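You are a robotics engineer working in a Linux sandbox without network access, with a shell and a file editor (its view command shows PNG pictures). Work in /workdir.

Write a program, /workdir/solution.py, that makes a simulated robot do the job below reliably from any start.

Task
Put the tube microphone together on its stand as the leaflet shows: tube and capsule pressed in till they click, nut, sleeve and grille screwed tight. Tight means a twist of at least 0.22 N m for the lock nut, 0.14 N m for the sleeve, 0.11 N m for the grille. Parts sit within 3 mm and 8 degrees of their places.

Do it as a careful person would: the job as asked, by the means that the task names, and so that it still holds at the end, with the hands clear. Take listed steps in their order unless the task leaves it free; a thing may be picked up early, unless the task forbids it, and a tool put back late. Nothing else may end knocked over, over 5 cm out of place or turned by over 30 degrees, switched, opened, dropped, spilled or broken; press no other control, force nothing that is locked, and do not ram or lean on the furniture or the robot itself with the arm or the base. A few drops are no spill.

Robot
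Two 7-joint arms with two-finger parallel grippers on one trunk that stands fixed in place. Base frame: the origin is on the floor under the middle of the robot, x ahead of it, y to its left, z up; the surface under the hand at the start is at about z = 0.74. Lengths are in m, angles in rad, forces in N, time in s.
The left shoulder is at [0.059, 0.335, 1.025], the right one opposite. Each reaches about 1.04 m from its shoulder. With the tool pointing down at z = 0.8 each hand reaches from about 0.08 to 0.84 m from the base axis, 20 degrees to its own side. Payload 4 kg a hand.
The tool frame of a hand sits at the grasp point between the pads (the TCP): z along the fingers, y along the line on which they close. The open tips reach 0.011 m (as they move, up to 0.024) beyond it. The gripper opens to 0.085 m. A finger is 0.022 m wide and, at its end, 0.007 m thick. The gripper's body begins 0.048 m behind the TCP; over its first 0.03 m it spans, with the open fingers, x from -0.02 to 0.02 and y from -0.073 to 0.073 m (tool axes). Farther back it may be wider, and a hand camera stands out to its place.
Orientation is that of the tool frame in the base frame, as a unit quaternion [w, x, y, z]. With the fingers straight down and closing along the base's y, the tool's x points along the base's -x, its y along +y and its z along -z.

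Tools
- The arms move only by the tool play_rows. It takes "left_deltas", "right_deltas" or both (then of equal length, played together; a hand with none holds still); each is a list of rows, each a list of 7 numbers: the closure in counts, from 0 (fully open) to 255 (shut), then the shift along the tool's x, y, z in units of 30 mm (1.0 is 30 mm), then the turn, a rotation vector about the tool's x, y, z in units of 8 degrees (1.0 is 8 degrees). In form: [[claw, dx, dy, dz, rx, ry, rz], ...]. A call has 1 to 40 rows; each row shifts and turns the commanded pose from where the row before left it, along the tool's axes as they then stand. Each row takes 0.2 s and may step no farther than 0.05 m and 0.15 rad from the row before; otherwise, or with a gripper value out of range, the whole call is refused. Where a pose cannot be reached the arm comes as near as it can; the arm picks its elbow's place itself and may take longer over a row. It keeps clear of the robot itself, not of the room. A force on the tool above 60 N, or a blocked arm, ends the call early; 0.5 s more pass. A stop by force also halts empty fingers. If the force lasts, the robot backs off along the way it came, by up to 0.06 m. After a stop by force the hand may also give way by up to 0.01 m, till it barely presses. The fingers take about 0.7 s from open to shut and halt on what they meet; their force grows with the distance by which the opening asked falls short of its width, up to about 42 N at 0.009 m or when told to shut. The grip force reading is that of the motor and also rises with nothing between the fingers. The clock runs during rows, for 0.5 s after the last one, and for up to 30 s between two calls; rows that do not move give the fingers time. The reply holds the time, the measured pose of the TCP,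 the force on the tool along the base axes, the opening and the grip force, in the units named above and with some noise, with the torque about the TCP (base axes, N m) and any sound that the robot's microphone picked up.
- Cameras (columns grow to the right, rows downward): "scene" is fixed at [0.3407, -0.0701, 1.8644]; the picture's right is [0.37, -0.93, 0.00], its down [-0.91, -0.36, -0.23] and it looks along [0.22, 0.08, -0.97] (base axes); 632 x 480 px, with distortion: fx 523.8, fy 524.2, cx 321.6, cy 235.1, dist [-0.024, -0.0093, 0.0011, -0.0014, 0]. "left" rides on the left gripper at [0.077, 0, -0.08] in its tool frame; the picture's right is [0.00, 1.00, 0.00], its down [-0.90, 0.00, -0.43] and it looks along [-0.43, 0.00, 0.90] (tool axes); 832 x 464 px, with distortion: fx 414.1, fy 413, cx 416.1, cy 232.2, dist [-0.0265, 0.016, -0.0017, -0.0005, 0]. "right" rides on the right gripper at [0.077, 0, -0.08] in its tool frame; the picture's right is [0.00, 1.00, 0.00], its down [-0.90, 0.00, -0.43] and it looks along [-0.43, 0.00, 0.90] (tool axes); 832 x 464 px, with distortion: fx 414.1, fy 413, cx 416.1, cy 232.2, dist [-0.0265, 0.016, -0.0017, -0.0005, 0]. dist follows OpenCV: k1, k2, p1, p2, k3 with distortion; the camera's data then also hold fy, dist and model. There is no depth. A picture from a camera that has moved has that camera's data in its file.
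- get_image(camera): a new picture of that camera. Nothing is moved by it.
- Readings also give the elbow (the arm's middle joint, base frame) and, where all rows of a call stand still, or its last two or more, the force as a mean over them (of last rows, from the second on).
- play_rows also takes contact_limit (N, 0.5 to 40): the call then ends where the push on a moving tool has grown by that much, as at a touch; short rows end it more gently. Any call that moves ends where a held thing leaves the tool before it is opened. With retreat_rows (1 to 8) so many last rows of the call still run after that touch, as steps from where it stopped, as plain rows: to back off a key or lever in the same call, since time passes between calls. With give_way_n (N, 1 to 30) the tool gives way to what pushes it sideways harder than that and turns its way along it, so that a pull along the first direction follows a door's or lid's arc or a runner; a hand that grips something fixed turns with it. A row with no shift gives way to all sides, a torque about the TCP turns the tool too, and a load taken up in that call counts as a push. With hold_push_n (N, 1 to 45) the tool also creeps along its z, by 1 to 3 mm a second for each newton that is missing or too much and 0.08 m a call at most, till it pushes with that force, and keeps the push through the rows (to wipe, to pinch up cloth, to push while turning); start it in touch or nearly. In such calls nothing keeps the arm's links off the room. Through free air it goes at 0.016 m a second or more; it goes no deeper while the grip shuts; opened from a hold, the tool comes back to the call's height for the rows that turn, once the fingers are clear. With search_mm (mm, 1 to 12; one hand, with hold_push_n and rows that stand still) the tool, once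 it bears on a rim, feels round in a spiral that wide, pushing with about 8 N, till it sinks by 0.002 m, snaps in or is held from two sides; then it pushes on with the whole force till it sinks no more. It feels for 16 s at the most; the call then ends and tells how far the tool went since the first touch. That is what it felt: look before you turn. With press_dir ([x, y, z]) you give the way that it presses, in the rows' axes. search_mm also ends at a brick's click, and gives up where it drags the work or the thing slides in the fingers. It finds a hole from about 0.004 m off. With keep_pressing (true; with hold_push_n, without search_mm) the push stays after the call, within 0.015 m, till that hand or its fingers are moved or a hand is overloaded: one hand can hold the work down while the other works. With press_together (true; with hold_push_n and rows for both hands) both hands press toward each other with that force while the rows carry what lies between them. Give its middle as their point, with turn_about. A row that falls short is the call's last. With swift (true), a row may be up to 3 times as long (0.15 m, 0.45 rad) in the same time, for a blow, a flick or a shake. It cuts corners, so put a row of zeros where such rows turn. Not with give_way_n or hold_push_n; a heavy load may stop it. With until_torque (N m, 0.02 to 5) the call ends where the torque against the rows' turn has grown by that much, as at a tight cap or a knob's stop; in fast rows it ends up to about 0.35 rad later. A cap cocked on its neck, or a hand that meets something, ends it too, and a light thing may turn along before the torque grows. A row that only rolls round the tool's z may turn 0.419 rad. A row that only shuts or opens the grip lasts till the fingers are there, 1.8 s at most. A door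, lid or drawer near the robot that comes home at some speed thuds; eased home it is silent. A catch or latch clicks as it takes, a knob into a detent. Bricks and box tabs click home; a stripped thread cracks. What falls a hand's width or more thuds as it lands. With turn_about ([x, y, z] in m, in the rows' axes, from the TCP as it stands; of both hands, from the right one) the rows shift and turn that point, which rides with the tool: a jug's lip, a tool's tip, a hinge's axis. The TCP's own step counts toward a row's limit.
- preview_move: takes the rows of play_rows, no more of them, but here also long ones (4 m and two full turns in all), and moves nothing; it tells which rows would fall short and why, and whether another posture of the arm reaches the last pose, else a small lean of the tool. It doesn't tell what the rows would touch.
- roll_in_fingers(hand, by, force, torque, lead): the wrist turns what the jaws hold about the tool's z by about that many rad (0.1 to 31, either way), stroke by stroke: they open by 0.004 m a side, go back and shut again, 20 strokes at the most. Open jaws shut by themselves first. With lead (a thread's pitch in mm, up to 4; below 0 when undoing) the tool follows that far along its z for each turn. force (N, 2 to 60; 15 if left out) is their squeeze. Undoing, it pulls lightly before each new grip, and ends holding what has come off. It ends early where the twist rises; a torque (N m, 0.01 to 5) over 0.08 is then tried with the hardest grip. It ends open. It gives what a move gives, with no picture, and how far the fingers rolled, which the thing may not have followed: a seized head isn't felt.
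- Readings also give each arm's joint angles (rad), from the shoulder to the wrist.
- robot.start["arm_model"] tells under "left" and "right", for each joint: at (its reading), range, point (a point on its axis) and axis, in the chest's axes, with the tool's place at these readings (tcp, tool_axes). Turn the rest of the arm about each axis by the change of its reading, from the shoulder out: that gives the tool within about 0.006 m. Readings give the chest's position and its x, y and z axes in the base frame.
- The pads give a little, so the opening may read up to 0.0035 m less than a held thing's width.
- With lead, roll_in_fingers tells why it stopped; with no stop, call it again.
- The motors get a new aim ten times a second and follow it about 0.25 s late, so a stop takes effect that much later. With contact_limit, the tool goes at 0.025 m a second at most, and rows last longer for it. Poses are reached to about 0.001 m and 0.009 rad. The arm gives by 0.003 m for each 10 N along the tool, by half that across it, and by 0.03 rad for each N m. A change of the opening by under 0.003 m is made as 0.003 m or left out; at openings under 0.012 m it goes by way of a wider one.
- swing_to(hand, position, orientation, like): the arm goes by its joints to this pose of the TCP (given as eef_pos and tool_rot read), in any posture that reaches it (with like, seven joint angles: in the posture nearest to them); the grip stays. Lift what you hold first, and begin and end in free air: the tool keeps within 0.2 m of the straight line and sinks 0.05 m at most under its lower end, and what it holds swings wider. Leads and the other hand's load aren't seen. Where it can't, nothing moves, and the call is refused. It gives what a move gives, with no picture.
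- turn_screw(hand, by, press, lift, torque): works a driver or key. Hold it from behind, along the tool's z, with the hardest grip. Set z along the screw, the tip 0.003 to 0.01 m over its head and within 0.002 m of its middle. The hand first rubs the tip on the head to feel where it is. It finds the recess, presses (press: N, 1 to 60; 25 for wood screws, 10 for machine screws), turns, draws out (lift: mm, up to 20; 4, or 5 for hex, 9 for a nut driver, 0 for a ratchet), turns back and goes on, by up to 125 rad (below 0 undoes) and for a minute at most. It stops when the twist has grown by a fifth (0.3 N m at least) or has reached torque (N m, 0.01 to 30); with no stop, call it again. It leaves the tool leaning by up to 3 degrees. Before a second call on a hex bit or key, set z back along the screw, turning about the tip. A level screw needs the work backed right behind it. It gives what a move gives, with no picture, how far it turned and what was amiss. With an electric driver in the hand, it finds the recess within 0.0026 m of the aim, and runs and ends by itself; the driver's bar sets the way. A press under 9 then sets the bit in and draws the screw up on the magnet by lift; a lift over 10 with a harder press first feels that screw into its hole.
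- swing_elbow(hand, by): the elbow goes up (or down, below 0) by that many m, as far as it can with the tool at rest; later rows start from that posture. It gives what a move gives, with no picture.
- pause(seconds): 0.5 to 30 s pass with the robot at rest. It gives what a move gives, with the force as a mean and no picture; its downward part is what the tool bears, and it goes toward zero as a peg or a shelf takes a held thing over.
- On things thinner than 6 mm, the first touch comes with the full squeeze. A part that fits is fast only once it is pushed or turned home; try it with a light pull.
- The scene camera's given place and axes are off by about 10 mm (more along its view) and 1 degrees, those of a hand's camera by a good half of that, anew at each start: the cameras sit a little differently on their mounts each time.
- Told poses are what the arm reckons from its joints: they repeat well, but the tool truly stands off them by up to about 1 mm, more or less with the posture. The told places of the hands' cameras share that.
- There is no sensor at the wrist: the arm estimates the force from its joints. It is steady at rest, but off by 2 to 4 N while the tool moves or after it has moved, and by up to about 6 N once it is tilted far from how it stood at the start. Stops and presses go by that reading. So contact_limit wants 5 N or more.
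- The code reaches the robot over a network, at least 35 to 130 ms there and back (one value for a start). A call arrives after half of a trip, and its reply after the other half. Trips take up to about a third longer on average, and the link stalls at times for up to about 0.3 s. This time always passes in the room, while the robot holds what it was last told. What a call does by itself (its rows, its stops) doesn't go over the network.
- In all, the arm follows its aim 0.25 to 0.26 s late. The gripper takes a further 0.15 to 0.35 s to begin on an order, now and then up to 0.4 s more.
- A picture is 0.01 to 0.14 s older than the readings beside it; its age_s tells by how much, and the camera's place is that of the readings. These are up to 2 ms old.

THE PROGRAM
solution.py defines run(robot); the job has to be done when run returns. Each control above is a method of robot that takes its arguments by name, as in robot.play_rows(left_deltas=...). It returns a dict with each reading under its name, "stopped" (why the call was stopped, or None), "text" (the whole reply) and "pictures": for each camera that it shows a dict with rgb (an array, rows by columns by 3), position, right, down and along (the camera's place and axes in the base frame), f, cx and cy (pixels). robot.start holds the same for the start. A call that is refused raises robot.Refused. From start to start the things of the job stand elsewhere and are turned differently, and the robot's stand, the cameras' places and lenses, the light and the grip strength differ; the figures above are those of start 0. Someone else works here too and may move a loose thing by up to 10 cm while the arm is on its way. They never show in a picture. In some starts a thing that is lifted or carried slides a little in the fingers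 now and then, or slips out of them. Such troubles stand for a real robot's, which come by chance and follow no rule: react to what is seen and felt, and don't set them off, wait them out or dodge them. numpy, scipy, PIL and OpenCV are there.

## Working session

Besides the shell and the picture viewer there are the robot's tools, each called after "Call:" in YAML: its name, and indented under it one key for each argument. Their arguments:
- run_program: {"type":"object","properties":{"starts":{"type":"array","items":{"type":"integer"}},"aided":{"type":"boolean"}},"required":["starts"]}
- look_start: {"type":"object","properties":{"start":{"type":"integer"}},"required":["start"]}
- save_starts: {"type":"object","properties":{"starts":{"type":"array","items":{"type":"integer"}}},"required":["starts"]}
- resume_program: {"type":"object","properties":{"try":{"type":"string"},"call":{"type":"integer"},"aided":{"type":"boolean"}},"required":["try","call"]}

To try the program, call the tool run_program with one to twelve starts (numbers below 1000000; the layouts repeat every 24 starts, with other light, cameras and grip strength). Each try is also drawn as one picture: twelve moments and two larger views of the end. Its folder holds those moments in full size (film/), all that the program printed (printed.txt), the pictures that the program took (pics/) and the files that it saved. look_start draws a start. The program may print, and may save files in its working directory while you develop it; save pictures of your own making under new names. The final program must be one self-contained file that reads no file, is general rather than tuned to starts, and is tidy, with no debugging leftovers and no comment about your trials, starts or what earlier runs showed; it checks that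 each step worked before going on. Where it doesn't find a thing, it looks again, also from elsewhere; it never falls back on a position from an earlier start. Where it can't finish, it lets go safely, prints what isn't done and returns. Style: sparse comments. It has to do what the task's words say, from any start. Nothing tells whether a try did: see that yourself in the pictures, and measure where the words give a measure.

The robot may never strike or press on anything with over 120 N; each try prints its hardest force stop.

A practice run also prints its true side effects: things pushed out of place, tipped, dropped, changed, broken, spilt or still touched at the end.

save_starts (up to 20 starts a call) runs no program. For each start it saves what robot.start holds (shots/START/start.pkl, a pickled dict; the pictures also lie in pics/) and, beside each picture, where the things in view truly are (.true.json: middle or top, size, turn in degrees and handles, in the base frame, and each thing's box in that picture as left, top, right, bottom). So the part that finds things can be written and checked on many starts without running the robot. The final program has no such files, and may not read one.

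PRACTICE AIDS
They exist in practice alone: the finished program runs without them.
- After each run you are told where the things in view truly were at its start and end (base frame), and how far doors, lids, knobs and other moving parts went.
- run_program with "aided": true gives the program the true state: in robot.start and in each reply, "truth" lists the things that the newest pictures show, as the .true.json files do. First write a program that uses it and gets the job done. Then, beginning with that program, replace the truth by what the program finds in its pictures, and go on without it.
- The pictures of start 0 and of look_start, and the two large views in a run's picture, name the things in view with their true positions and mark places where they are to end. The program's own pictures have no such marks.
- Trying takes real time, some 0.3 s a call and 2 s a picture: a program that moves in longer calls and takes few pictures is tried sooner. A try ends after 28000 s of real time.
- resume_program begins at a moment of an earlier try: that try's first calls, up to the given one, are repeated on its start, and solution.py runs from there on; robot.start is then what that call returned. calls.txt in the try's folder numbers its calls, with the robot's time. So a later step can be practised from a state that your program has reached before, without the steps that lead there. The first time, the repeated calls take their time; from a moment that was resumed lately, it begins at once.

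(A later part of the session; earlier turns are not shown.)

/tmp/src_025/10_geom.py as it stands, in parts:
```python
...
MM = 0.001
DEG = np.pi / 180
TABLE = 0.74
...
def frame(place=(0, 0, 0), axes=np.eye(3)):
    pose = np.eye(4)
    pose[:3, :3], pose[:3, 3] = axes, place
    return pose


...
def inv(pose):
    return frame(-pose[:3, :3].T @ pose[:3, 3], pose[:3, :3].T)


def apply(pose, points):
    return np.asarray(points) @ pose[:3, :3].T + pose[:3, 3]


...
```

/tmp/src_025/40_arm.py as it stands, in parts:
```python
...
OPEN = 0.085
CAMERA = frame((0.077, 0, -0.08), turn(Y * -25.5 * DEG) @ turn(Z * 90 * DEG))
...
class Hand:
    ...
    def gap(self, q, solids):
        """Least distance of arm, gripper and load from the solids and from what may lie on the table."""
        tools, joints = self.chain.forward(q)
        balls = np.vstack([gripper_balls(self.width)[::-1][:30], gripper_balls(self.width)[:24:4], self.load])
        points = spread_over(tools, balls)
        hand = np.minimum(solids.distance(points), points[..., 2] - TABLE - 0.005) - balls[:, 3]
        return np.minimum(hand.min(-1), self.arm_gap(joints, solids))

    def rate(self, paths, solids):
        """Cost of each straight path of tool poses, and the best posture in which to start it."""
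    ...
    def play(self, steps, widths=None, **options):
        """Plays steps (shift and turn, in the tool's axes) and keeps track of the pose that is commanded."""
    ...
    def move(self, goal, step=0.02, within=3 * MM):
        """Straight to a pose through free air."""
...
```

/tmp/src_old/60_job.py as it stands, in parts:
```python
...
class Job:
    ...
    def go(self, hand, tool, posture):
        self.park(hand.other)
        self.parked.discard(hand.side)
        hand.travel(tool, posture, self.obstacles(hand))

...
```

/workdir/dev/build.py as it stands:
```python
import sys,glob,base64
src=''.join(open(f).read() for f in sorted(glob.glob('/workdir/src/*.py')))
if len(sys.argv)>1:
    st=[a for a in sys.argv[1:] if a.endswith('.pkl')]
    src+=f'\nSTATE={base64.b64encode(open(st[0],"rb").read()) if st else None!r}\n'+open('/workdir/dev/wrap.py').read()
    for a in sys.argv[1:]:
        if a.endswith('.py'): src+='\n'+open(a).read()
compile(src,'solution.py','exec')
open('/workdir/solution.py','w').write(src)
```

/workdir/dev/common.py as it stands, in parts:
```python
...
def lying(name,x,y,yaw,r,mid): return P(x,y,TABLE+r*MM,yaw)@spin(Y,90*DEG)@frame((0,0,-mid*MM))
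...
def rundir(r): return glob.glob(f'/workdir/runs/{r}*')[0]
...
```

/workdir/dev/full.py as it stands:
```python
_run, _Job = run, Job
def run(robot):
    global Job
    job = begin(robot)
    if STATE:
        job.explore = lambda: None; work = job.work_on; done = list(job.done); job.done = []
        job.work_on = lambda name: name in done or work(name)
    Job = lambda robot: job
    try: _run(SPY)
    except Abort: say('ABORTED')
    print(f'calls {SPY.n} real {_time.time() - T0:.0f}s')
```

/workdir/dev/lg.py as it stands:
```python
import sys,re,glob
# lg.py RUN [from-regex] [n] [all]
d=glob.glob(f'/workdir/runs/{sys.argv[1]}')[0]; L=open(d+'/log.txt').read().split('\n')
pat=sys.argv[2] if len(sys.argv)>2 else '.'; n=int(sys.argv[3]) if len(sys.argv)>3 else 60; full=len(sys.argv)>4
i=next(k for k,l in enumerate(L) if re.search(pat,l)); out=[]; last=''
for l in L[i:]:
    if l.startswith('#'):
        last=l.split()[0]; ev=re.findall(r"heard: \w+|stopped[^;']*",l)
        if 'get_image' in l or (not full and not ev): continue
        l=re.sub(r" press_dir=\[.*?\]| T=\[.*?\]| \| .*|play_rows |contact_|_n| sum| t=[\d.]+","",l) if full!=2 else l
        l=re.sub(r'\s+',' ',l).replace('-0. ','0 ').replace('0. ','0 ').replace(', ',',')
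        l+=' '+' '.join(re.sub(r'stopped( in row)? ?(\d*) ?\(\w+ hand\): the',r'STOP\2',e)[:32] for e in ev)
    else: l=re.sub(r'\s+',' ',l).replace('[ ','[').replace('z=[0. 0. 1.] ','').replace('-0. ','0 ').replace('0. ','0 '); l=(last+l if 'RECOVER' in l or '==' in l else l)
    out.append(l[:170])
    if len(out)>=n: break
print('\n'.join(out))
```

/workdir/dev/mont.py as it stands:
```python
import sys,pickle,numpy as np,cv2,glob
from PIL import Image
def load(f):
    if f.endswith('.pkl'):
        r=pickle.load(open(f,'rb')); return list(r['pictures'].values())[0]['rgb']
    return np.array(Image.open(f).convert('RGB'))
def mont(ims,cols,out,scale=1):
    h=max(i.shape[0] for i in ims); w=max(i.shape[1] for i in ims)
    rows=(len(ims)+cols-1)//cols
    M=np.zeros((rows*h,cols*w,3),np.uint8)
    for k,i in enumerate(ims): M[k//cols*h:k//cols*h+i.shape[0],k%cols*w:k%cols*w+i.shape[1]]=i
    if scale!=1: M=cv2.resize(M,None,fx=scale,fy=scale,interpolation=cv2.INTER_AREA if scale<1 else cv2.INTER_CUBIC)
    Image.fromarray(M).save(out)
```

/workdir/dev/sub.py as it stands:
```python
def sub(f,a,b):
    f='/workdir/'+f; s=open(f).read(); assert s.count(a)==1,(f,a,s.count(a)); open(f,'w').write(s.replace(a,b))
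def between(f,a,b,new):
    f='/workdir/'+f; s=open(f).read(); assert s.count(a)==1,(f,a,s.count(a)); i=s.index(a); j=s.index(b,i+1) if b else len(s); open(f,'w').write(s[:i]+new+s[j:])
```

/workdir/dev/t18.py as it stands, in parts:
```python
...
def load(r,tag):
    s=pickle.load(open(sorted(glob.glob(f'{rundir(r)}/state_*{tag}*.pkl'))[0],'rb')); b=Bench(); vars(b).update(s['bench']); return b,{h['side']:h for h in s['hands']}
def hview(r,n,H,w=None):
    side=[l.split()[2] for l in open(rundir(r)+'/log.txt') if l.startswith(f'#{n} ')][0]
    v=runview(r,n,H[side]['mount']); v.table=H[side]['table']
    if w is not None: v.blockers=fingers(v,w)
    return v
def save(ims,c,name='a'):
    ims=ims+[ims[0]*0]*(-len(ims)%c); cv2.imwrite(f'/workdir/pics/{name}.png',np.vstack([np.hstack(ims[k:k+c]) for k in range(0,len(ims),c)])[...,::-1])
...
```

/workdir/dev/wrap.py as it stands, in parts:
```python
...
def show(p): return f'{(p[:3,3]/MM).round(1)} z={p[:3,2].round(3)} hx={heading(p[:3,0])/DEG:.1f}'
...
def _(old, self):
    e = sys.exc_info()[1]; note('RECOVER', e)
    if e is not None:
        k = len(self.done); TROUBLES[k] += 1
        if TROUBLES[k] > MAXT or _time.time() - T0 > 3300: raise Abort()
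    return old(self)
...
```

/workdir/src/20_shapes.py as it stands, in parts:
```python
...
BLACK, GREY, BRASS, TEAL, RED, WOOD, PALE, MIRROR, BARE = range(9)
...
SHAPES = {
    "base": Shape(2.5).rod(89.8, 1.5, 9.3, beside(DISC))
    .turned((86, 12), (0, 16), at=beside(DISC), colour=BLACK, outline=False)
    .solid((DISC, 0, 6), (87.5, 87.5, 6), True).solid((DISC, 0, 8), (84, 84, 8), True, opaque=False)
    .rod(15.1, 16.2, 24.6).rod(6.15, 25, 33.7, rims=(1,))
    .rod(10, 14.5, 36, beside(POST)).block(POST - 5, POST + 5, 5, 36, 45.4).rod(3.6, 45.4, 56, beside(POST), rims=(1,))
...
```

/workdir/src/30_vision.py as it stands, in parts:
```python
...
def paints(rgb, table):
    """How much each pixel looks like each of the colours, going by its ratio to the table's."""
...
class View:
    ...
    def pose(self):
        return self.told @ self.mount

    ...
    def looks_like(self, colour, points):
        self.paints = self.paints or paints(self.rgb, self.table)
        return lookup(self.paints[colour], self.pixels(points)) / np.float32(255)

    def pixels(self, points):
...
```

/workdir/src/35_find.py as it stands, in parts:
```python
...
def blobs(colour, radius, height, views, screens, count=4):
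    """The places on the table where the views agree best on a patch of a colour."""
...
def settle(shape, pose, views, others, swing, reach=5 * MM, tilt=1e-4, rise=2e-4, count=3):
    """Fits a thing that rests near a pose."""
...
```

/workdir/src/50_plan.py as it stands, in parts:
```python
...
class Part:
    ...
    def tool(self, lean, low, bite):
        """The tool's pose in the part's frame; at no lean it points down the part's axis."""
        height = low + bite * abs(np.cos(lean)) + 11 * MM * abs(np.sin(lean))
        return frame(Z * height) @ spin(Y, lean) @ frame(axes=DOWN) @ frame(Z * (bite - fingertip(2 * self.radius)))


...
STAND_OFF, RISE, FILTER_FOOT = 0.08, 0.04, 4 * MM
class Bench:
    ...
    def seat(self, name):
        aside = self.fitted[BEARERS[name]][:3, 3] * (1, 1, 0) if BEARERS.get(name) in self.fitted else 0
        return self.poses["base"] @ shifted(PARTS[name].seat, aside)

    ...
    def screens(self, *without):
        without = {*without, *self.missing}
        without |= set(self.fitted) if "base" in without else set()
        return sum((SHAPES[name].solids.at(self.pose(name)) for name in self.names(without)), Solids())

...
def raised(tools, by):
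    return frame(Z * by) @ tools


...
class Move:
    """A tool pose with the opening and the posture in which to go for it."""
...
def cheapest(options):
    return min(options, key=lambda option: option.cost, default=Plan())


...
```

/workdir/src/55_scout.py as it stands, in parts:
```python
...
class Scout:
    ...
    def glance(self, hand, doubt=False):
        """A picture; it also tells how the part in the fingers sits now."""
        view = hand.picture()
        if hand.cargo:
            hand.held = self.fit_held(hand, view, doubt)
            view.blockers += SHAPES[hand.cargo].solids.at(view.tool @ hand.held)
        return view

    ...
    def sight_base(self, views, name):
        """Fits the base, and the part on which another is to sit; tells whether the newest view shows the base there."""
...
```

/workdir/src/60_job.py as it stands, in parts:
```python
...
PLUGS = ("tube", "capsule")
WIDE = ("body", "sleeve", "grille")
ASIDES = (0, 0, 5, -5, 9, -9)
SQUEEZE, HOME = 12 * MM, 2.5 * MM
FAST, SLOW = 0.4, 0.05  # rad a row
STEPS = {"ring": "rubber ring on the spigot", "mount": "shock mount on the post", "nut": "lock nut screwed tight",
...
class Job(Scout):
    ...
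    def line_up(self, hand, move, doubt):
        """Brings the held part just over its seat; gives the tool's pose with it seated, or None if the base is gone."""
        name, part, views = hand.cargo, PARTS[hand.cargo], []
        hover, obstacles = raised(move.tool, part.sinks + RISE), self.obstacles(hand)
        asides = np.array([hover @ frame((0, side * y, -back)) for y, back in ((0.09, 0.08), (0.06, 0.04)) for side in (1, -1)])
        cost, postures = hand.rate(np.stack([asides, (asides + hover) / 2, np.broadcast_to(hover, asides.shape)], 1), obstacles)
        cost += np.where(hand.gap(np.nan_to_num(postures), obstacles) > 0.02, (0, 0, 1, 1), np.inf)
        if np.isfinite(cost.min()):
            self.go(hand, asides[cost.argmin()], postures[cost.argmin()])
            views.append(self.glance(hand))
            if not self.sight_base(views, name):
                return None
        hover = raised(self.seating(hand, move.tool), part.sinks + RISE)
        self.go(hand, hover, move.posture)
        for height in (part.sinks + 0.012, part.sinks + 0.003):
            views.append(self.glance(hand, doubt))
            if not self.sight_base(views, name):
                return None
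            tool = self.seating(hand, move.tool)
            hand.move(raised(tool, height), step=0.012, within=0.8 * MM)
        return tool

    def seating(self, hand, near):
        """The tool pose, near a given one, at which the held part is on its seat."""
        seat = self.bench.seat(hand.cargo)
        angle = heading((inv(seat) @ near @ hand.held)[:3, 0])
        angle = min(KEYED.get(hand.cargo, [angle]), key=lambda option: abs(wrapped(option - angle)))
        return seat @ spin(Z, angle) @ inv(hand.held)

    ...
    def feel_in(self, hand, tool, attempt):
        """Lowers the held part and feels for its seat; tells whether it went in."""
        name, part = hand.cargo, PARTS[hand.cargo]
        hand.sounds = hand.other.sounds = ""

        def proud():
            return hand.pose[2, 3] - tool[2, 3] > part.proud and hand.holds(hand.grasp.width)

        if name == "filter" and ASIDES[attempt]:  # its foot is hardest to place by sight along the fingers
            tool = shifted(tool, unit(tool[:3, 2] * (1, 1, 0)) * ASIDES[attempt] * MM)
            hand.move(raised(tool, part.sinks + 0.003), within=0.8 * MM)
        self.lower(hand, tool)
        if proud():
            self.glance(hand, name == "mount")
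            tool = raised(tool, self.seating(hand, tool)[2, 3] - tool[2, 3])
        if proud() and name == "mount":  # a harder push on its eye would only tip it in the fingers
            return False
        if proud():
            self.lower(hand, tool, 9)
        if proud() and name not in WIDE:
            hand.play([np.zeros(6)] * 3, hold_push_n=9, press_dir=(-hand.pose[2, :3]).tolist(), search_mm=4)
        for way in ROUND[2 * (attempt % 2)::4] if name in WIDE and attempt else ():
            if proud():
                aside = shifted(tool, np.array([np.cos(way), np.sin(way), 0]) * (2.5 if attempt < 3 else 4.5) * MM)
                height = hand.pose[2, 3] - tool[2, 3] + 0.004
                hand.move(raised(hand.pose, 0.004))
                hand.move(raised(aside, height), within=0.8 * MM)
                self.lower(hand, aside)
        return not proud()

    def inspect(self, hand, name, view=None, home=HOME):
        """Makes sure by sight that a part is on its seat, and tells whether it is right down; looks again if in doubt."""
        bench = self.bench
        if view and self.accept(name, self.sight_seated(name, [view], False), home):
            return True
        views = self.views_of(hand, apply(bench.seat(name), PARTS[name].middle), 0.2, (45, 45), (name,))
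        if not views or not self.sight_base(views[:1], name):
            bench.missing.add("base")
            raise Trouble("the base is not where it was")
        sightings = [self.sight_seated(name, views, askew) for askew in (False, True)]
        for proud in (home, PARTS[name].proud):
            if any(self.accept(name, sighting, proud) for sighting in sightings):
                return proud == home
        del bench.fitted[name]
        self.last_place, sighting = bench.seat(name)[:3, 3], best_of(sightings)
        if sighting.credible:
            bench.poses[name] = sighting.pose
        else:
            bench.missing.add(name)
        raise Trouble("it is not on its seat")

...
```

```bash
cd /workdir/dev; python3 - <<'E'
from sub import *
sub('src/60_job.py','WIDE = ("body", "sleeve", "grille")\n','')
sub('src/60_job.py','ASIDES = (0, 0, 5, -5, 9, -9)\n','ASIDES = (0, 0, 5, -5, 9, -9)\nSIDE_VIEWS = {(0.09, 0.08, 0): 0, (0.06, 0.04, 0): 1, (0.09, 0.14, 0.04): 0.5}  # aside, back, down: cost\n')
between('src/60_job.py','        if proud() and name not in WIDE:','    def inspect(','''        if not proud():
            return True
        felt = hand.play([np.zeros(6)] * 3, hold_push_n=9, press_dir=(-hand.pose[2, :3]).tolist(), search_mm=4)["stopped"]
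        return not proud(1.5 * MM * ("two sides" in (felt or "")))

''')
sub('src/60_job.py','''        def proud():
            return hand.pose[2, 3] - tool[2, 3] > part.proud and''','''        def proud(slack=0):
            return hand.pose[2, 3] - tool[2, 3] > part.proud + slack and''')
between('src/60_job.py','        hover, obstacles = raised(move.tool, part.sinks + RISE), self.obstacles(hand)','        hover = raised(self.seating(','''        aside = self.side_view(hand, raised(move.tool, part.sinks + RISE))
        if np.isfinite(aside.cost):
            self.go(hand, aside.tool, aside.posture)
            views.append(self.glance(hand))
            if not self.sight_base(views, name):
                return None
''')
sub('src/60_job.py','''    def seating(self, hand, near):''','''    def side_view(self, hand, hover):
        """A Move beside the pose over the seat, from where the camera sees the base past the held part."""
        tools = np.array([raised(hover, -down) @ frame((0, side * y, -back)) for y, back, down in SIDE_VIEWS for side in (1, -1)])
        paths, obstacles = np.stack([tools, (tools + hover) / 2, np.broadcast_to(hover, tools.shape)], 1), self.obstacles(hand)
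        cost, postures = hand.rate(paths, obstacles)
        cost += np.where(hand.gap(np.nan_to_num(postures), obstacles) > 0.02, np.repeat([*SIDE_VIEWS.values()], 2), np.inf)
        foot = np.r_[self.bench.seat(hand.cargo)[:2, 3], TABLE + 0.04]
        sights = np.array([apply(inv(tool @ CAMERA), foot) for tool in tools])
        cost += 1.5 * (np.abs(sights[:, :2]) > sights[:, 2:] * (0.9, 0.5)).any(1)
        return cheapest(Move(c, tool, hand.width, q) for c, tool, q in zip(cost, tools, postures))

    def seating(self, hand, near):''')
E
cd ..; grep -n "ring" runs/027*/log.txt | head -0; for d in runs/027*; do python3 dev/lg.py $(basename $d) "== ring" 30 all | grep -E "claw (1[0-9][0-9])" | head -4; done
```

```text
#42 1 rows claw 183 [0 0 0 0 0 0.] pos=[0.7278,0.3416,0.7685] F=[-1.1,-1.3,-1.1] w=0.0248 g=3.0 
#43 7 rows claw 183 [ 0.3 -0.02 -1.65 -0.01 0.01 0.01] limit=30 pos=[0.728,0.3415,0.8196] F=[-1.9,0.6,-0.3] w=0.0248 g=2.7 
#48 3 rows claw 183 [-0.17 0.01 0.91 0 0 0 ] limit=10 pos=[0.7214,0.1485,0.8146] F=[-2.3,2.0,-1.3] w=0.0248 g=3.0 
#50 1 rows claw 183 [-0.06 0 0.31 0 0 0 ] limit=10 pos=[0.7209,0.1479,0.8054] F=[-0.6,0.7,0.6] w=0.0248 g=3.7 
#41 1 rows claw 183 [0 0 0 0 0 0.] pos=[0.6091,0.3721,0.7685] F=[0.3,1.1,0.3] w=0.0241 g=5.1 
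#42 7 rows claw 183 [ 0.29 0.01 -1.66 0.02 -0.02 -0.01] limit=30 pos=[0.6091,0.3723,0.8188] F=[-0.4,0.2,-1.4] w=0.0245 g=4.9 
#47 3 rows claw 183 [-0.16 0 0.92 0 0 0 ] limit=10 pos=[0.5891,0.0779,0.8133] F=[-0.5,-0.2,0.6] w=0.0245 g=4.9 
#49 1 rows claw 183 [-0.05 0 0.29 0 0 0 ] limit=10 pos=[0.589,0.078,0.8048] F=[0.7,0.1,0.1] w=0.0245 g=5.0 
#41 1 rows claw 183 [0 0 0 0 0 0.] pos=[0.8205,0.4242,0.7693] F=[0.5,0.2,0.6] w=0.0244 g=0.0 
#50 1 rows claw 183 [0 0 0 0 0 0.] pos=[0.8203,0.4279,0.7694] F=[0.2,-0.5,0.3] w=0.0255 g=4.7 
#51 7 rows claw 183 [ 0.59 0 -1.58 0.03 0.04 0 ] limit=30 pos=[0.8197,0.4282,0.8203] F=[0.6,-0.5,-0.4] w=0.0255 g=4.4 
#40 1 rows claw 183 [0 0 0 0 0 0.] pos=[0.5898,0.3908,0.7684] F=[-0.7,0.3,-0.5] w=0.0241 g=5.3 
#41 7 rows claw 183 [-0.29 0 -1.65 0.03 0 0.01] limit=30 pos=[0.5893,0.3916,0.8183] F=[0.2,-0.5,-1.3] w=0.0244 g=5.5 
#46 3 rows claw 183 [ 0.16 0.01 0.92 0 0 0 ] limit=10 pos=[0.5071,0.2113,0.8141] F=[-1.2,0.3,0.5] w=0.0244 g=5.6 
#48 1 rows claw 183 [ 0.05 0 0.29 0 0 0 ] limit=10 pos=[0.5073,0.211,0.8051] F=[-0.4,1.2,-1.9] w=0.0244 g=5.2 
```

```bash
cd /workdir; sed -i 's/_time.time() - T0 > 3300/_time.time() - T0 > 7000/' dev/wrap.py; python3 dev/build.py dev/full.py
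```

```text
(no output)
```

Call:
run_program:
  starts: [263,252,247,278,284,242]

```text
start 263: the program ran to its end; ended at 1230 s after 433 calls; force stops 0; side effects: none; picture: runs/029_start263/film.png
truly, at the start (base frame, m): stand base middle [0.672, 0.106, 0.768], turned -86.0 degrees; rubber ring middle [0.451, 0.192, 0.745], turned 119.0 degrees; shock mount middle [0.668, 0.403, 0.751], turned -63.0 degrees; microphone body middle [0.717, 0.267, 0.763], turned -31.0 degrees; pop filter middle [0.639, -0.152, 0.851], turned -83.0 degrees; lock nut middle [0.412, 0.086, 0.749], turned 155.0 degrees; vacuum tube middle [0.597, -0.091, 0.75], turned 40.0 degrees; sleeve middle [0.494, 0.042, 0.763], turned 166.0 degrees; capsule middle [0.415, -0.105, 0.752], turned -117.0 degrees; grille middle [0.738, -0.052, 0.763], turned 153.0 degrees; parts holder middle [0.57, -0.161, 0.752], turned -83.0 degrees
truly, at the end (base frame, m): stand base middle [0.673, 0.106, 0.768], turned -86.0 degrees; shock mount middle [0.676, 0.107, 0.787], turned -86.0 degrees; microphone body middle [0.661, 0.106, 0.803], turned -36.0 degrees; pop filter middle [0.599, 0.1, 0.865], turned -86.0 degrees; lock nut middle [0.725, 0.11, 0.797], turned 122.0 degrees; sleeve middle [0.661, 0.106, 0.861], turned 74.0 degrees; grille middle [0.661, 0.106, 0.925], turned -146.0 degrees
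tube: it does not go onto its seat; trying again
The microphone is assembled.
calls 433 real 1301s

start 252: the program ran to its end; ended at 1182 s after 418 calls; force stops 1, the hardest at 61 N; side effects: none; picture: runs/029_start252/film.png
truly, at the start (base frame, m): stand base middle [0.695, 0.112, 0.768], turned -96.0 degrees; rubber ring middle [0.716, -0.08, 0.745], turned 5.0 degrees; shock mount middle [0.728, 0.295, 0.751], turned -80.0 degrees; microphone body middle [0.827, 0.406, 0.763], turned -142.0 degrees; pop filter middle [0.725, -0.182, 0.851], turned -99.0 degrees; lock nut middle [0.532, 0.261, 0.749], turned -104.0 degrees; vacuum tube middle [0.545, 0.13, 0.75], turned 177.0 degrees; sleeve middle [0.835, -0.189, 0.763], turned 100.0 degrees; capsule middle [0.641, -0.26, 0.752], turned 81.0 degrees; grille middle [0.506, -0.022, 0.763], turned 84.0 degrees
truly, at the end (base frame, m): stand base middle [0.695, 0.111, 0.768], turned -96.0 degrees; shock mount middle [0.698, 0.111, 0.787], turned -96.0 degrees; microphone body middle [0.683, 0.113, 0.803], turned -179.0 degrees; pop filter middle [0.622, 0.118, 0.865], turned -96.0 degrees; lock nut middle [0.747, 0.106, 0.797], turned 20.0 degrees; sleeve middle [0.683, 0.113, 0.861], turned -143.0 degrees; grille middle [0.683, 0.113, 0.925], turned -142.0 degrees
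The microphone is assembled.
calls 417 real 1206s

start 247: the program ran to its end; ended at 1103 s after 393 calls; force stops 1, the hardest at 61 N; side effects: none; picture: runs/029_start247/film.png
truly, at the start (base frame, m): stand base middle [0.629, 0.072, 0.768], turned -179.0 degrees; rubber ring middle [0.459, 0.184, 0.745], turned -85.0 degrees; shock mount middle [0.646, 0.459, 0.751], turned 128.0 degrees; microphone body middle [0.609, 0.246, 0.763], turned 131.0 degrees; pop filter middle [0.762, -0.103, 0.851], turned -59.0 degrees; lock nut middle [0.483, -0.003, 0.749], turned 144.0 degrees; vacuum tube middle [0.657, -0.111, 0.75], turned -63.0 degrees; sleeve middle [0.507, -0.105, 0.763], turned -117.0 degrees; capsule middle [0.556, -0.173, 0.752], turned -164.0 degrees; grille middle [0.774, 0.062, 0.763], turned 147.0 degrees; parts holder middle [0.702, -0.139, 0.752], turned -59.0 degrees
truly, at the end (base frame, m): stand base middle [0.629, 0.072, 0.768], turned -179.0 degrees; shock mount middle [0.63, 0.069, 0.787], turned 180.0 degrees; microphone body middle [0.63, 0.085, 0.803], turned 49.0 degrees; pop filter middle [0.629, 0.146, 0.865], turned 180.0 degrees; lock nut middle [0.63, 0.02, 0.797], turned 96.0 degrees; sleeve middle [0.63, 0.085, 0.861], turned 145.0 degrees; grille middle [0.63, 0.085, 0.925], turned -150.0 degrees
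nut: it is not where it was; trying again
nut: it is not where it was; trying again
The microphone is assembled.
calls 392 real 1131s

start 278: the program ran to its end; ended at 1038 s after 343 calls; force stops 0; side effects: none; picture: runs/029_start278/film.png
truly, at the start (base frame, m): stand base middle [0.586, 0.088, 0.768], turned 6.0 degrees; rubber ring middle [0.609, 0.369, 0.745], turned -19.0 degrees; shock mount middle [0.729, 0.33, 0.751], turned -167.0 degrees; microphone body middle [0.379, 0.165, 0.763], turned 123.0 degrees; pop filter middle [0.75, -0.18, 0.851], turned -90.0 degrees; lock nut middle [0.728, 0.449, 0.749], turned 35.0 degrees; vacuum tube middle [0.684, -0.09, 0.75], turned 161.0 degrees; sleeve middle [0.754, -0.319, 0.763], turned -77.0 degrees; capsule middle [0.686, -0.129, 0.752], turned -23.0 degrees; grille middle [0.76, -0.028, 0.763], turned -100.0 degrees; parts holder middle [0.68, -0.18, 0.752], turned -90.0 degrees
truly, at the end (base frame, m): stand base middle [0.587, 0.088, 0.768], turned 6.0 degrees; shock mount middle [0.587, 0.09, 0.787], turned 6.0 degrees; microphone body middle [0.589, 0.075, 0.803], turned 21.0 degrees; pop filter middle [0.595, 0.014, 0.865], turned 6.0 degrees; lock nut middle [0.582, 0.139, 0.797], turned -25.0 degrees; sleeve middle [0.589, 0.075, 0.861], turned -128.0 degrees; grille middle [0.589, 0.075, 0.925], turned -107.0 degrees
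The microphone is assembled.
calls 343 real 1077s

start 284: the program ran to its end; ended at 1016 s after 349 calls; force stops 0; side effects: none; picture: runs/029_start284/film.png
truly, at the start (base frame, m): stand base middle [0.521, 0.208, 0.768], turned -88.0 degrees; rubber ring middle [0.592, 0.388, 0.745], turned -58.0 degrees; shock mount middle [0.752, 0.28, 0.751], turned -26.0 degrees; microphone body middle [0.723, 0.399, 0.763], turned -10.0 degrees; pop filter middle [0.822, -0.123, 0.851], turned -105.0 degrees; lock nut middle [0.427, 0.366, 0.749], turned -20.0 degrees; vacuum tube middle [0.6, 0.043, 0.75], turned 69.0 degrees; sleeve middle [0.688, 0.144, 0.763], turned -80.0 degrees; capsule middle [0.68, -0.03, 0.752], turned 67.0 degrees; grille middle [0.532, 0.048, 0.763], turned 104.0 degrees; parts holder middle [0.754, -0.105, 0.752], turned -105.0 degrees
truly, at the end (base frame, m): stand base middle [0.521, 0.208, 0.768], turned -88.0 degrees; shock mount middle [0.524, 0.209, 0.787], turned -88.0 degrees; microphone body middle [0.509, 0.209, 0.803], turned -56.0 degrees; pop filter middle [0.448, 0.204, 0.865], turned -88.0 degrees; lock nut middle [0.573, 0.21, 0.797], turned -37.0 degrees; sleeve middle [0.509, 0.209, 0.861], turned 59.0 degrees; grille middle [0.509, 0.209, 0.925], turned -118.0 degrees
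The microphone is assembled.
calls 349 real 1055s

start 242: the program ran to its end; ended at 553 s after 194 calls; force stops 0; side effects: none; picture: runs/029_start242/film.png
truly, at the start (base frame, m): stand base middle [0.514, 0.235, 0.768], turned 13.0 degrees; rubber ring middle [0.667, 0.165, 0.745], turned 131.0 degrees; shock mount middle [0.705, 0.322, 0.751], turned 91.0 degrees; microphone body middle [0.634, 0.458, 0.763], turned -159.0 degrees; pop filter middle [0.698, -0.111, 0.851], turned -97.0 degrees; lock nut middle [0.725, 0.087, 0.749], turned -62.0 degrees; vacuum tube middle [0.531, -0.041, 0.75], turned -17.0 degrees; sleeve middle [0.658, -0.006, 0.763], turned 1.0 degrees; capsule middle [0.464, -0.045, 0.752], turned 45.0 degrees; grille middle [0.493, -0.237, 0.763], turned 123.0 degrees; parts holder middle [0.628, -0.103, 0.752], turned -97.0 degrees
truly, at the end (base frame, m): stand base middle [0.514, 0.235, 0.768], turned 13.0 degrees; shock mount middle [0.513, 0.237, 0.787], turned 13.0 degrees; microphone body middle [0.634, 0.458, 0.763], turned -159.0 degrees; pop filter middle [0.698, -0.111, 0.851], turned -97.0 degrees; lock nut middle [0.673, 0.101, 0.749], turned -62.0 degrees; vacuum tube middle [0.531, -0.041, 0.75], turned -17.0 degrees; sleeve middle [0.658, -0.006, 0.763], turned 1.0 degrees; capsule middle [0.464, -0.045, 0.752], turned 45.0 degrees; grille middle [0.493, -0.237, 0.763], turned 123.0 degrees; parts holder middle [0.628, -0.103, 0.752], turned -97.0 degrees; microphone leaflet middle [0.884, 0.145, 0.873], turned -90.0 degrees
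ring: the fingers did not shut on it; trying again
nut: it is not where it was; trying again
nut: it is not where it was; trying again
nut: it is not where it was; trying again
nut: it is not where it was; trying again
ABORTED
calls 194 real 491s
```

```bash
cd /workdir; ls runs | tail -8; python3 dev/lg.py 029_start242 "== ring" 80
```

```text
027_start260
028_start256
029_start242
029_start247
029_start252
029_start263
029_start278
029_start284
 == ring real 252s
 plan ring 1.1 left (-10, 0) direct open 52 1s
 hunt ring [667.1 165.5 740 ] z=[0 0 1.] hx=0.0 sup 0.66 col 0.94
 spot ring [666.8 165.9 740.9] hx=0.0 moved [0.7 0.7 0 ] 0.0 sup 0.67 col 0.93 [0.67]
 plan ring 0.3 left (-10, 0) direct open 52 0s
 spot ring [667. 166. 740.8] hx=0.0 moved [0.2 0.2 0 ] 0.0 sup 0.58 col 0.96 [0.58]
#73 RECOVER the fingers did not shut on it
#76 == ring real 266s
 plan ring 0.9 left (10, 0) direct open 52 1s
 hunt ring [667.9 165.5 740.1] z=[0 0 1.] hx=0.0 sup 0.61 col 0.94
 spot ring [667.9 165.6 740.9] hx=0.0 moved [1. -0.4 0.1] 0.0 sup 0.64 col 0.94 [0.64]
 plan ring 0.3 left (10, 0) direct open 52 0s
 spot ring [668. 165.8 740.9] hx=0.0 moved [0 0.2 0 ] 0.0 sup 0.58 col 0.94 [0.58]
 held ring slid [0.1 0 0.4] turned [0 0 -0.] sup [0.28 0.28]
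 base moved [0 0.2 0 ] 0.0 sup [0.67 0.71] 
 held ring slid [0.1 0 -0.1] turned [0 0 -0.] sup [0.21 0.13]
 base moved [0 -0.2 0 ] 0.0 sup [0.6 0.6] 
 held ring slid [-0.1 0 0.1] turned [0 0 0.] sup [0.25 0.17]
 base moved [0 -0.1 0 ] 0.0 sup [0.57 0.58] 
#92 12 rows claw 183 [-0.1 0 0.56 0 0 0 ] limit=6 pos=[0.5163,0.2192,0.7948] F=[-1.2,3.7,-1.3] w=0.0277 g=14.7 STOP11 force on the tool changed stopped in row 11 (left ha
 lowered ring 0.2
 seated ring [0.2 0.1 1.8] z=[0.001 0 1. ] hx=-0.0 sup 0.46 col 0.94 1 False
#96 == mount real 294s
 plan mount 0.5 left (0, 0) direct open 77 0s
 hunt mount [721.5 322.6 740.4] z=[0 0 1.] hx=-178.4 sup 0.45 col 0.91
 spot mount [721.5 322.6 740.4] hx=-178.4 moved [1.2 0.7 0.4] 0.3 sup 0.45 col 0.91 [0.45]
 spot leaflet [791.2 145.4 740 ] z=[0 0 1.] hx=0.3 moved [2.2 0 0 ] 0.2 sup 0.57 col 0.96 [0.57]
 plan mount -0.0 left (0, 0) direct open 77 0s
 spot mount [721.5 322.9 740.5] z=[0 0 1.] hx=-178.4 moved [0 0.4 0.1] 0.0 sup 0.40 col 0.93 [0.4]
 held mount slid [-0.3 0 -0.2] turned [-0.1 -0.1 0.1] sup [0.32 0.23]
 base moved [0 0 0.] -0.07 sup [0.61 0.64] 
 held mount slid [0 0 -0.] turned [0 0 -0.] sup [0.22 0.19]
 base moved [0 -0.2 -0.3] 0.02 sup [0.5 0.41] 
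 held mount slid [0 0 -0.] turned [0 0 0.] sup [0.22 0.21]
 base moved [-0.1 0 0 ] 0.0 sup [0.49 0.47] 
#112 20 rows claw 132 [0 0 0.97 0 0 0 ] limit=6 pos=[0.516,0.2217,0.8097] F=[-1.9,1.0,-0.3] w=0.0538 g=47.0 STOP20 force on the tool changed stopped in row 20 (left hand)
 lowered mount 0.6
 seated mount [0.2 0.2 1. ] z=[0.004 0.002 1. ] hx=0.1 sup 0.37 col 0.94 1 False
#116 == nut real 335s
 plan nut 0.8 left (10, 0) direct open 52 0s
 hunt nut [725.5 87.4 740 ] z=[0 0 1.] hx=0.0 sup 0.43 col 0.52
 spot nut [725.6 87.4 740.2] z=[0 0 1.] hx=0.0 moved [1.6 0.3 0 ] 0.0 sup 0.39 col 0.52 [0.39]
 spot leaflet [788.3 144.2 740 ] z=[0 0 1.] hx=0.3 moved [-3. -1.2 0 ] 0.0 sup 0.48 col 0.83 [0.48]
 plan nut 0.3 left (10, 0) direct open 52 0s
 spot nut [722.3 88.3 740.2] z=[0 0 1.] hx=0.0 moved [-3.3 0.9 0 ] 0.0 sup 0.00 col 0.02 NO [0.0]
#121 RECOVER it is not where it was
#123 == nut real 343s
 hunt tube [656.8 79.6 750.5] z=[0.594 0.804 0 ] hx=69.3 sup 0.11 col 0.71
 hunt nut False sup 0.00 col 0.00 NO
 hunt nut [518.7 -29.1 754. ] z=[-0.586 -0.81 0 ] hx=-123.7 sup 0.12 col 0.49 NO
 hunt nut [523.6 -54.2 754. ] z=[0.4 0.917 0 ] hx=65.5 sup 0.15 col 0.60
 hunt nut [486.8 -438.1 754. ] z=[0.974 -0.226 0 ] hx=168.0 sup 0.08 col 0.50 NO
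 plan nut 4.1 right ('ends', 1) SHIFT open 42 1s
 hunt nut [522.5 -34.1 740 ] z=[0 0 1.] hx=-0.0 sup 0.09 col 0.26 NO
 spot nut [526.6 -50.3 754. ] z=[0.283 0.959 0 ] hx=74.6 moved [2.9 3.9 0 ] 7.2 sup 0.29 col 0.16 NO [0.29]
#164 RECOVER it is not where it was
#166 == nut real 433s
 hunt nut [514.8 -44.6 754. ] z=[0.208 0.978 0 ] hx=-104.2 sup 0.15 col 0.66
 hunt nut [516.6 -44.5 754. ] z=[-0.982 0.191 0 ] hx=-6.5 sup 0.10 col 0.39 NO
 plan nut 1.1 left (-30, 0) direct open 52 0s
 hunt nut [532.2 -35.6 740 ] z=[0 0 1.] hx=-0.0 sup 0.12 col 0.45 NO
 spot nut [516.2 -46.4 754. ] z=[0.12 0.993 0 ] hx=-98.9 moved [1.4 -1.7 0 ] 5.1 sup 0.09 col 0.22 NO [0.09]
#179 RECOVER it is not where it was
#181 == nut real 460s
 hunt nut [515.7 -29.7 754. ] z=[-0.198 -0.98 0 ] hx=76.9 sup 0.13 col 0.63
 hunt nut [516.8 -37.7 754. ] z=[-0.938 0.348 0 ] hx=159.9 sup 0.09 col 0.42 NO
 plan nut 2.1 left ('ends', -1) SHIFT open 42 2s
 hunt nut [539.8 -45.1 740 ] z=[0 0 1.] hx=0.0 sup 0.08 col 0.58 NO
 spot nut [526.3 -30 754. ] z=[-0.344 -0.939 0 ] hx=68.3 moved [10.6 -0.3 0 ] 8.7 sup 0.20 col 0.48 [0.2]
 spot holder [698.5 -110.4 740.4] z=[0 0 1.] hx=-6.6 moved [1.6 0.1 -0.1] 0.0 sup 0.34 col 0.92 [0.34]
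 spot capsule [474.2 -34.3 752.1] z=[-0.708 -0.707 0 ] hx=-135.1 moved [1.2 -0.8 0 ] 0.9 sup 0.41 col 0.75 [0.41]
 plan nut 1.6 left ('ends', -1) SHIFT open 42 1s
 spot nut [526.5 -30.2 754. ] z=[-0.205 -0.979 0 ] hx=77.4 moved [0.2 -0.1 0 ] 8.3 sup 0.19 col 0.30 NO [0.19]
#194 RECOVER it is not where it was
 ABORTED
```

```bash
cd /workdir; python3 dev/lg.py 029_start242 "." 34; cat dev/common.py; cat dev/t38.py; cat dev/t18.py
```

```text
 calibrate [5.4 7.2 2. ] [-0.42 0.36 0.31] [515.6 222.3 740.1] hx=102.8 [0.64 0.83]
 calibrate [5.1 6.3 2.5] [-0.37 0.01 0.09] [515.6 223.2 740.6] z=[0 0 1.] hx=102.8 [0.54 0 ]
 hunt holder [696.8 -110.5 740.5] z=[0 0 1.] hx=-6.6 sup 0.60 col 0.93
 hunt filter [696.4 -110.7 744.5] z=[0.003 0.002 1. ] hx=-6.6 sup 0.58 col 0.80
 hunt leaflet [789.1 145.4 740 ] z=[0 0 1.] hx=0.0 sup 0.39 col 0.90
 hunt sleeve [613.4 -6. 763.2] z=[1. 0.008 0 ] hx=176.4 sup 0.45 col 0.87
 hunt ring [666.1 165.2 740.9] hx=0.0 sup 0.63 col 0.87
 hunt mount [720.3 321.8 740 ] hx=-178.7 sup 0.48 col 0.90
 hunt body [633.4 457.8 740.1] hx=-0.0 sup 0.38 col 0.88
 hunt grille [507.7 -261. 762.9] z=[-0.539 0.842 0 ] hx=-48.2 sup 0.52 col 0.96
 hunt capsule [473. -33.6 752.1] z=[-0.696 -0.718 0 ] hx=-134.3 sup 0.30 col 0.76
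 hunt tube [720.2 113.1 750.5] z=[0.105 -0.994 0 ] hx=-84.4 sup 0.11 col 0.59 NO
 hunt nut [723.9 87.1 740.2] z=[0 0 1.] hx=0.0 sup 0.38 col 0.95
 hunt tube False sup 0.00 col 0.00 NO
 hunt tube False sup 0.00 col 0.00 NO
 calibrate [4.9 6.3 2.5] [-0.33 0.02 -0.06] [515.4 222.6 740.8] hx=102.9 [0.6 0.43]
 calibrate [4.7 6.9 2.1] [-0.56 0.59 0.09] [516.8 222.9 740.2] hx=103.0 [0.59 0.41]
#64 == ring real 252s
 plan ring 1.1 left (-10, 0) direct open 52 1s
 hunt ring [667.1 165.5 740 ] z=[0 0 1.] hx=0.0 sup 0.66 col 0.94
 spot ring [666.8 165.9 740.9] hx=0.0 moved [0.7 0.7 0 ] 0.0 sup 0.67 col 0.93 [0.67]
 plan ring 0.3 left (-10, 0) direct open 52 0s
 spot ring [667. 166. 740.8] hx=0.0 moved [0.2 0.2 0 ] 0.0 sup 0.58 col 0.96 [0.58]
#73 RECOVER the fingers did not shut on it
#76 == ring real 266s
 plan ring 0.9 left (10, 0) direct open 52 1s
 hunt ring [667.9 165.5 740.1] z=[0 0 1.] hx=0.0 sup 0.61 col 0.94
 spot ring [667.9 165.6 740.9] hx=0.0 moved [1. -0.4 0.1] 0.0 sup 0.64 col 0.94 [0.64]
 plan ring 0.3 left (10, 0) direct open 52 0s
 spot ring [668. 165.8 740.9] hx=0.0 moved [0 0.2 0 ] 0.0 sup 0.58 col 0.94 [0.58]
 held ring slid [0.1 0 0.4] turned [0 0 -0.] sup [0.28 0.28]
 base moved [0 0.2 0 ] 0.0 sup [0.67 0.71] 
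 held ring slid [0.1 0 -0.1] turned [0 0 -0.] sup [0.21 0.13]
 base moved [0 -0.2 0 ] 0.0 sup [0.6 0.6] 
import glob,pickle,sys,os,time,json
for _f in sorted(glob.glob('/workdir/src/*.py')): exec(compile(open(_f).read(),_f,'exec'))
sys.path.insert(0,'/workdir/dev')
from mont import mont
np.set_printoptions(suppress=True,linewidth=200,precision=4)
def oldviews(d,h):
    x=np.load(d+'/he.npy'); out=[]
    for f in sorted(glob.glob(f'{d}/snap*{h}.pkl')):
        l,r=pickle.load(open(f,'rb')); v=View(r['pictures'][h],nudge(x)); v.reading=l; v.raw=r['pictures'][h]['rgb']; out.append(v)
    return out
def draw(v,items,crop=None,zoom=3,size=None,others=Solids()):
    im=(255*(np.clip(v.rgb,0,255)/255.)**0.6).astype(np.uint8)
    U=[v.outline(s,p,others)[1] for s,p in items]
    allu=np.vstack(U+[np.zeros((0,2))])
    if crop is None: 
        if len(allu)==0: allu=np.array([[0,0],v.size])
        c=(allu.min(0)+allu.max(0))/2; r=(allu.max(0)-allu.min(0)).max()/2*1.1+8; crop=(c[0]-r,c[1]-r,2*r,2*r)
    if size: zoom=size/crop[2]
    A=np.array([[zoom,0,-crop[0]*zoom],[0,zoom,-crop[1]*zoom]],float)
    im=cv2.warpAffine(im,A,(int(round(crop[2]*zoom)),int(round(crop[3]*zoom))),flags=cv2.INTER_CUBIC)
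    for k,u in enumerate(U):
        for a in u: cv2.circle(im,tuple(int(t) for t in np.round((a-crop[:2])*zoom*16)),12,[(0,255,0),(255,0,255),(0,255,255),(255,255,0)][k%4],-1,cv2.LINE_AA,4)
    return im
def P(x,y,z,yaw=0): return frame((x,y,z),turn(Z*yaw*DEG))
def lying(name,x,y,yaw,r,mid): return P(x,y,TABLE+r*MM,yaw)@spin(Y,90*DEG)@frame((0,0,-mid*MM))
from PIL import Image
def rundir(r): return glob.glob(f'/workdir/runs/{r}*')[0]
def runview(r,n,mount=np.eye(4),cam=None):
    f=glob.glob(f'{rundir(r)}/pics/{n:03d}_{cam or "*"}.png')[0]; d=json.load(open(f[:-3]+'json')); d['rgb']=np.array(Image.open(f).convert('RGB'))
    v=View(d,mount); v.tool=v.told@inv(CAMERA); v.raw=d['rgb']; return v
def state(r,tag): return pickle.load(open(glob.glob(f'{rundir(r)}/state_*{tag}.pkl')[-1],'rb'))
def show(p): return f'{(p[:3,3]/MM).round(2)} z={p[:3,2].round(3)} hx={heading(p[:3,0])/DEG:.1f}'
def runview(r,n,mount=np.eye(4),cam=None):
    d=rundir(r); calls=[int(l.split()[0][1:]) for l in open(d+'/log.txt') if l.startswith('#') and 'get_image' in l]
    F=sorted(f for f in glob.glob(d+'/pics/*.png') if not os.path.basename(f).startswith('000_')); F.sort(key=lambda f:int(os.path.basename(f).split('_')[0]))
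    f=F[len(F)-len(calls)+calls.index(n)]; d=json.load(open(f[:-3]+'json')); d['rgb']=np.array(Image.open(f).convert('RGB'))
    v=View(d,mount); v.tool=v.told@inv(CAMERA); v.raw=d['rgb']; return v
from t18 import *
r=sys.argv[1]; b,H=load(r,'ring')
N=[int(l.split()[0][1:]) for l in open(rundir(r)+'/log.txt') if l.startswith('#') and 'get_image' in l][:6]
save([draw(hview(r,n,H),[(SHAPES[k],p) for k,p in b.poses.items()],crop=np.array([0,0,832,464]),zoom=0.9) for n in N],2)
from common import *
def fingers(v,w):
    half,tip=w/2,fingertip(w)
    hand=Solids.one(frame((0,0,-0.063)),(0.02,half/2+0.052,0.015))
    for side in (1,-1):
        hand += Solids.one(frame((0, side * (half + 0.0035), tip - 0.0188)), (0.011, 0.0035, 0.0188))
        hand += Solids.one(frame((0, side * (half + 0.008), tip - 0.027)), (0.008, 0.007, 0.014))
        hand += Solids.one(frame((0, side * (half + 0.018), tip - 0.052)), (0.016, 0.019, 0.014))
    return hand.at(v.tool)
def load(r,tag):
    s=pickle.load(open(sorted(glob.glob(f'{rundir(r)}/state_*{tag}*.pkl'))[0],'rb')); b=Bench(); vars(b).update(s['bench']); return b,{h['side']:h for h in s['hands']}
def hview(r,n,H,w=None):
    side=[l.split()[2] for l in open(rundir(r)+'/log.txt') if l.startswith(f'#{n} ')][0]
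    v=runview(r,n,H[side]['mount']); v.table=H[side]['table']
    if w is not None: v.blockers=fingers(v,w)
    return v
def save(ims,c,name='a'):
    ims=ims+[ims[0]*0]*(-len(ims)%c); cv2.imwrite(f'/workdir/pics/{name}.png',np.vstack([np.hstack(ims[k:k+c]) for k in range(0,len(ims),c)])[...,::-1])
if __name__=='__main__':
    b,H=load('025_start36','mount'); ims=[]
    for n in (65,67,69,72):
        v=hview('025_start36',n,H,0.054)
        im=(255*(np.clip(v.raw,0,255)/255.)**0.5).astype(np.uint8)[130:464,170:620]
        ims.append(cv2.resize(im,None,fx=2,fy=2,interpolation=cv2.INTER_CUBIC))
    save(ims,2)
```

```bash
cd /workdir/dev; python3 t38.py 029_start242
```

```text
(no output)
```

View /workdir/pics/a.png

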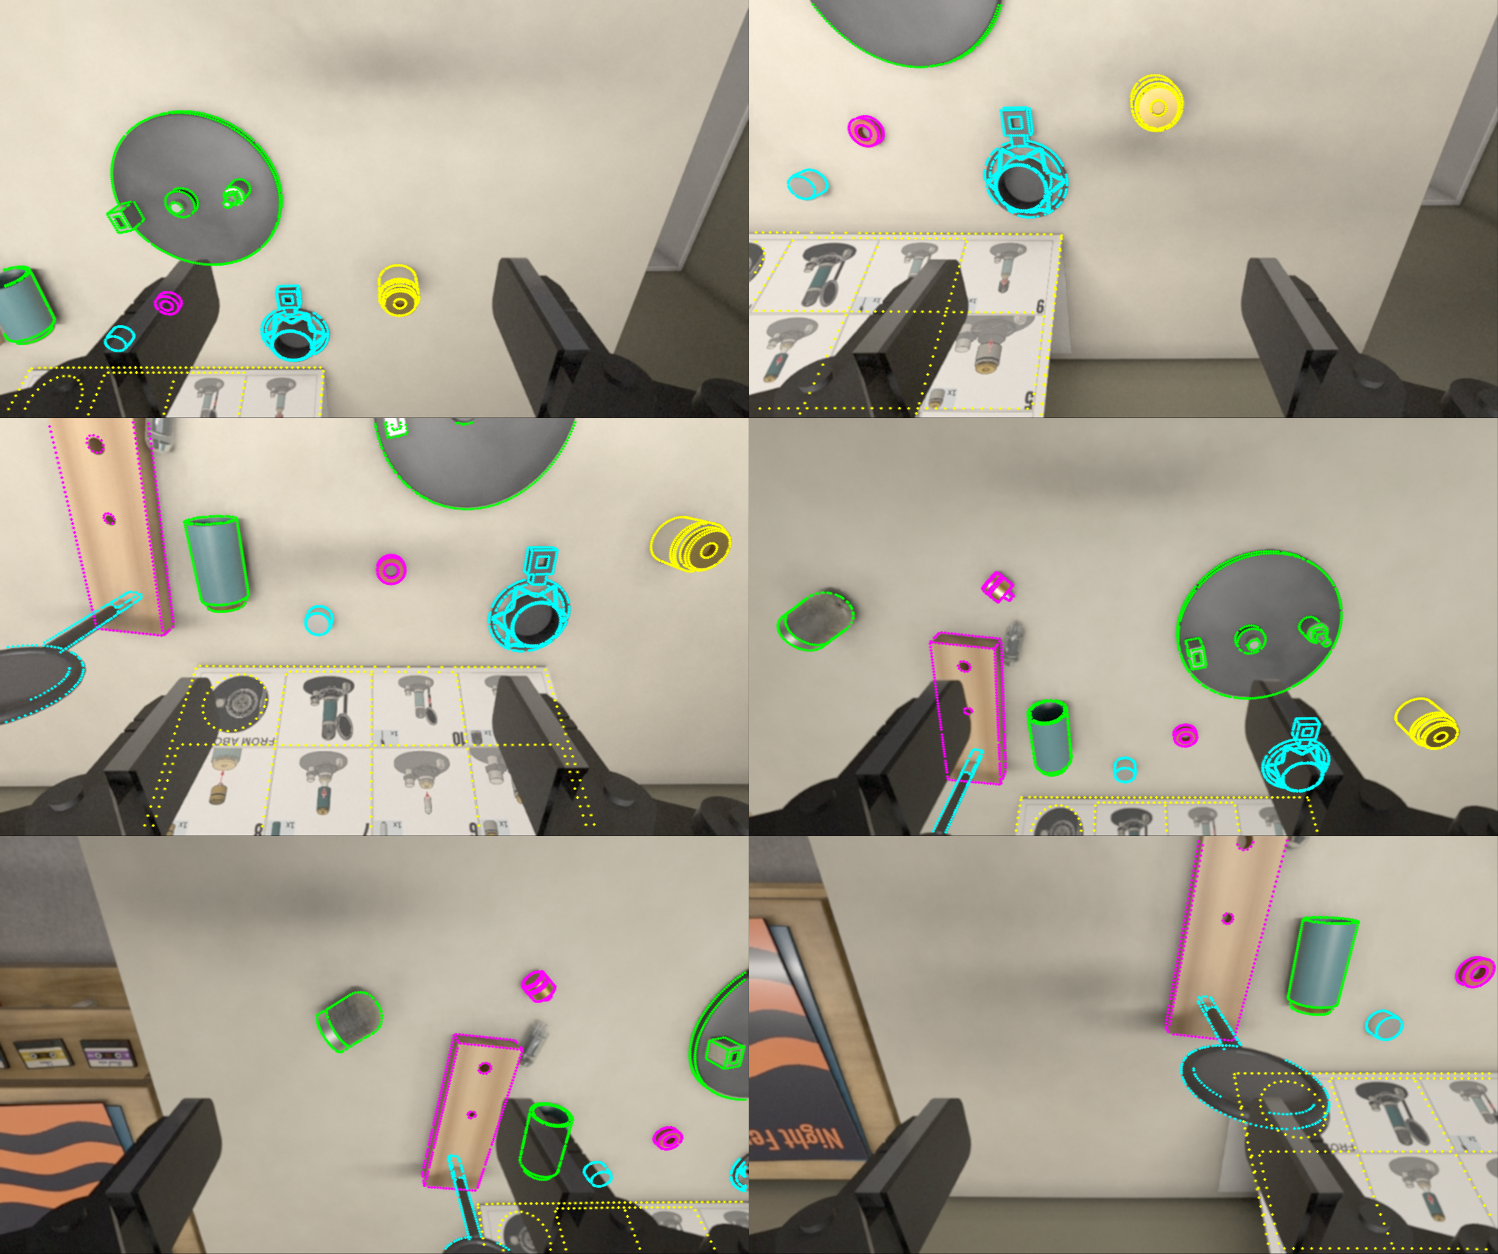

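```bash
cd /workdir/dev; cat > t50.py <<'E'
from t18 import *
r=sys.argv[1]; b,H=load(r,'ring')
N=[int(l.split()[0][1:]) for l in open(rundir(r)+'/log.txt') if l.startswith('#') and 'get_image' in l][:6]
V=[hview(r,n,H,OPEN) for n in N]
print({k:h['table'] for k,h in H.items()})
scr=b.screens('tube')
print([ (p/MM).round() for p in blobs(GREY,0.012,0.0105,V,scr,8)])
true=lying('tube',0.531,-0.041,-17,10.5,28.5)
ims=[]
for v in V[2:]:
    uv=v.pixels(np.array([0.531,-0.041,0.75])); v.looks_like(0,np.zeros((1,3)))
    A=np.array([[4,0,-4*(uv[0]-45)],[0,4,-4*(uv[1]-45)]],float)
    ims.append(np.vstack([cv2.warpAffine(x,A,(360,360),flags=cv2.INTER_CUBIC) for x in (v.raw,np.dstack([v.paints[GREY],v.paints[BLACK],v.paints[PALE]]))]))
for p in (true,lying('tube',0.531,-0.041,163,10.5,28.5)):
    s=settle(SHAPES['tube'],p,V,scr,7*DEG); print(show(s.pose),s.support,s.colour)
save(ims,4)
E
python3 t50.py 029_start242
```

```text
{'left': array([180.1214, 164.026 , 138.9335], dtype=float32), 'right': array([151.697 , 141.8274, 119.9689], dtype=float32)}
[array([522., -38., 750.]), array([ 998., -198.,  750.]), array([ 998., -226.,  750.]), array([ 998., -374.,  750.]), array([ 998., -254.,  750.]), array([ 998., -170.,  750.]), array([ 998., -282.,  750.]), array([ 998., -346.,  750.])]
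[502.93 -31.46 750.47] z=[ 0.951 -0.309  0.   ] hx=-17.5 0.38541813217939136 0.8757352658680507
[553.66 -47.94 750.47] z=[-0.951  0.309  0.   ] hx=105.8 0.3643932972571486 0.9096891263636148
```

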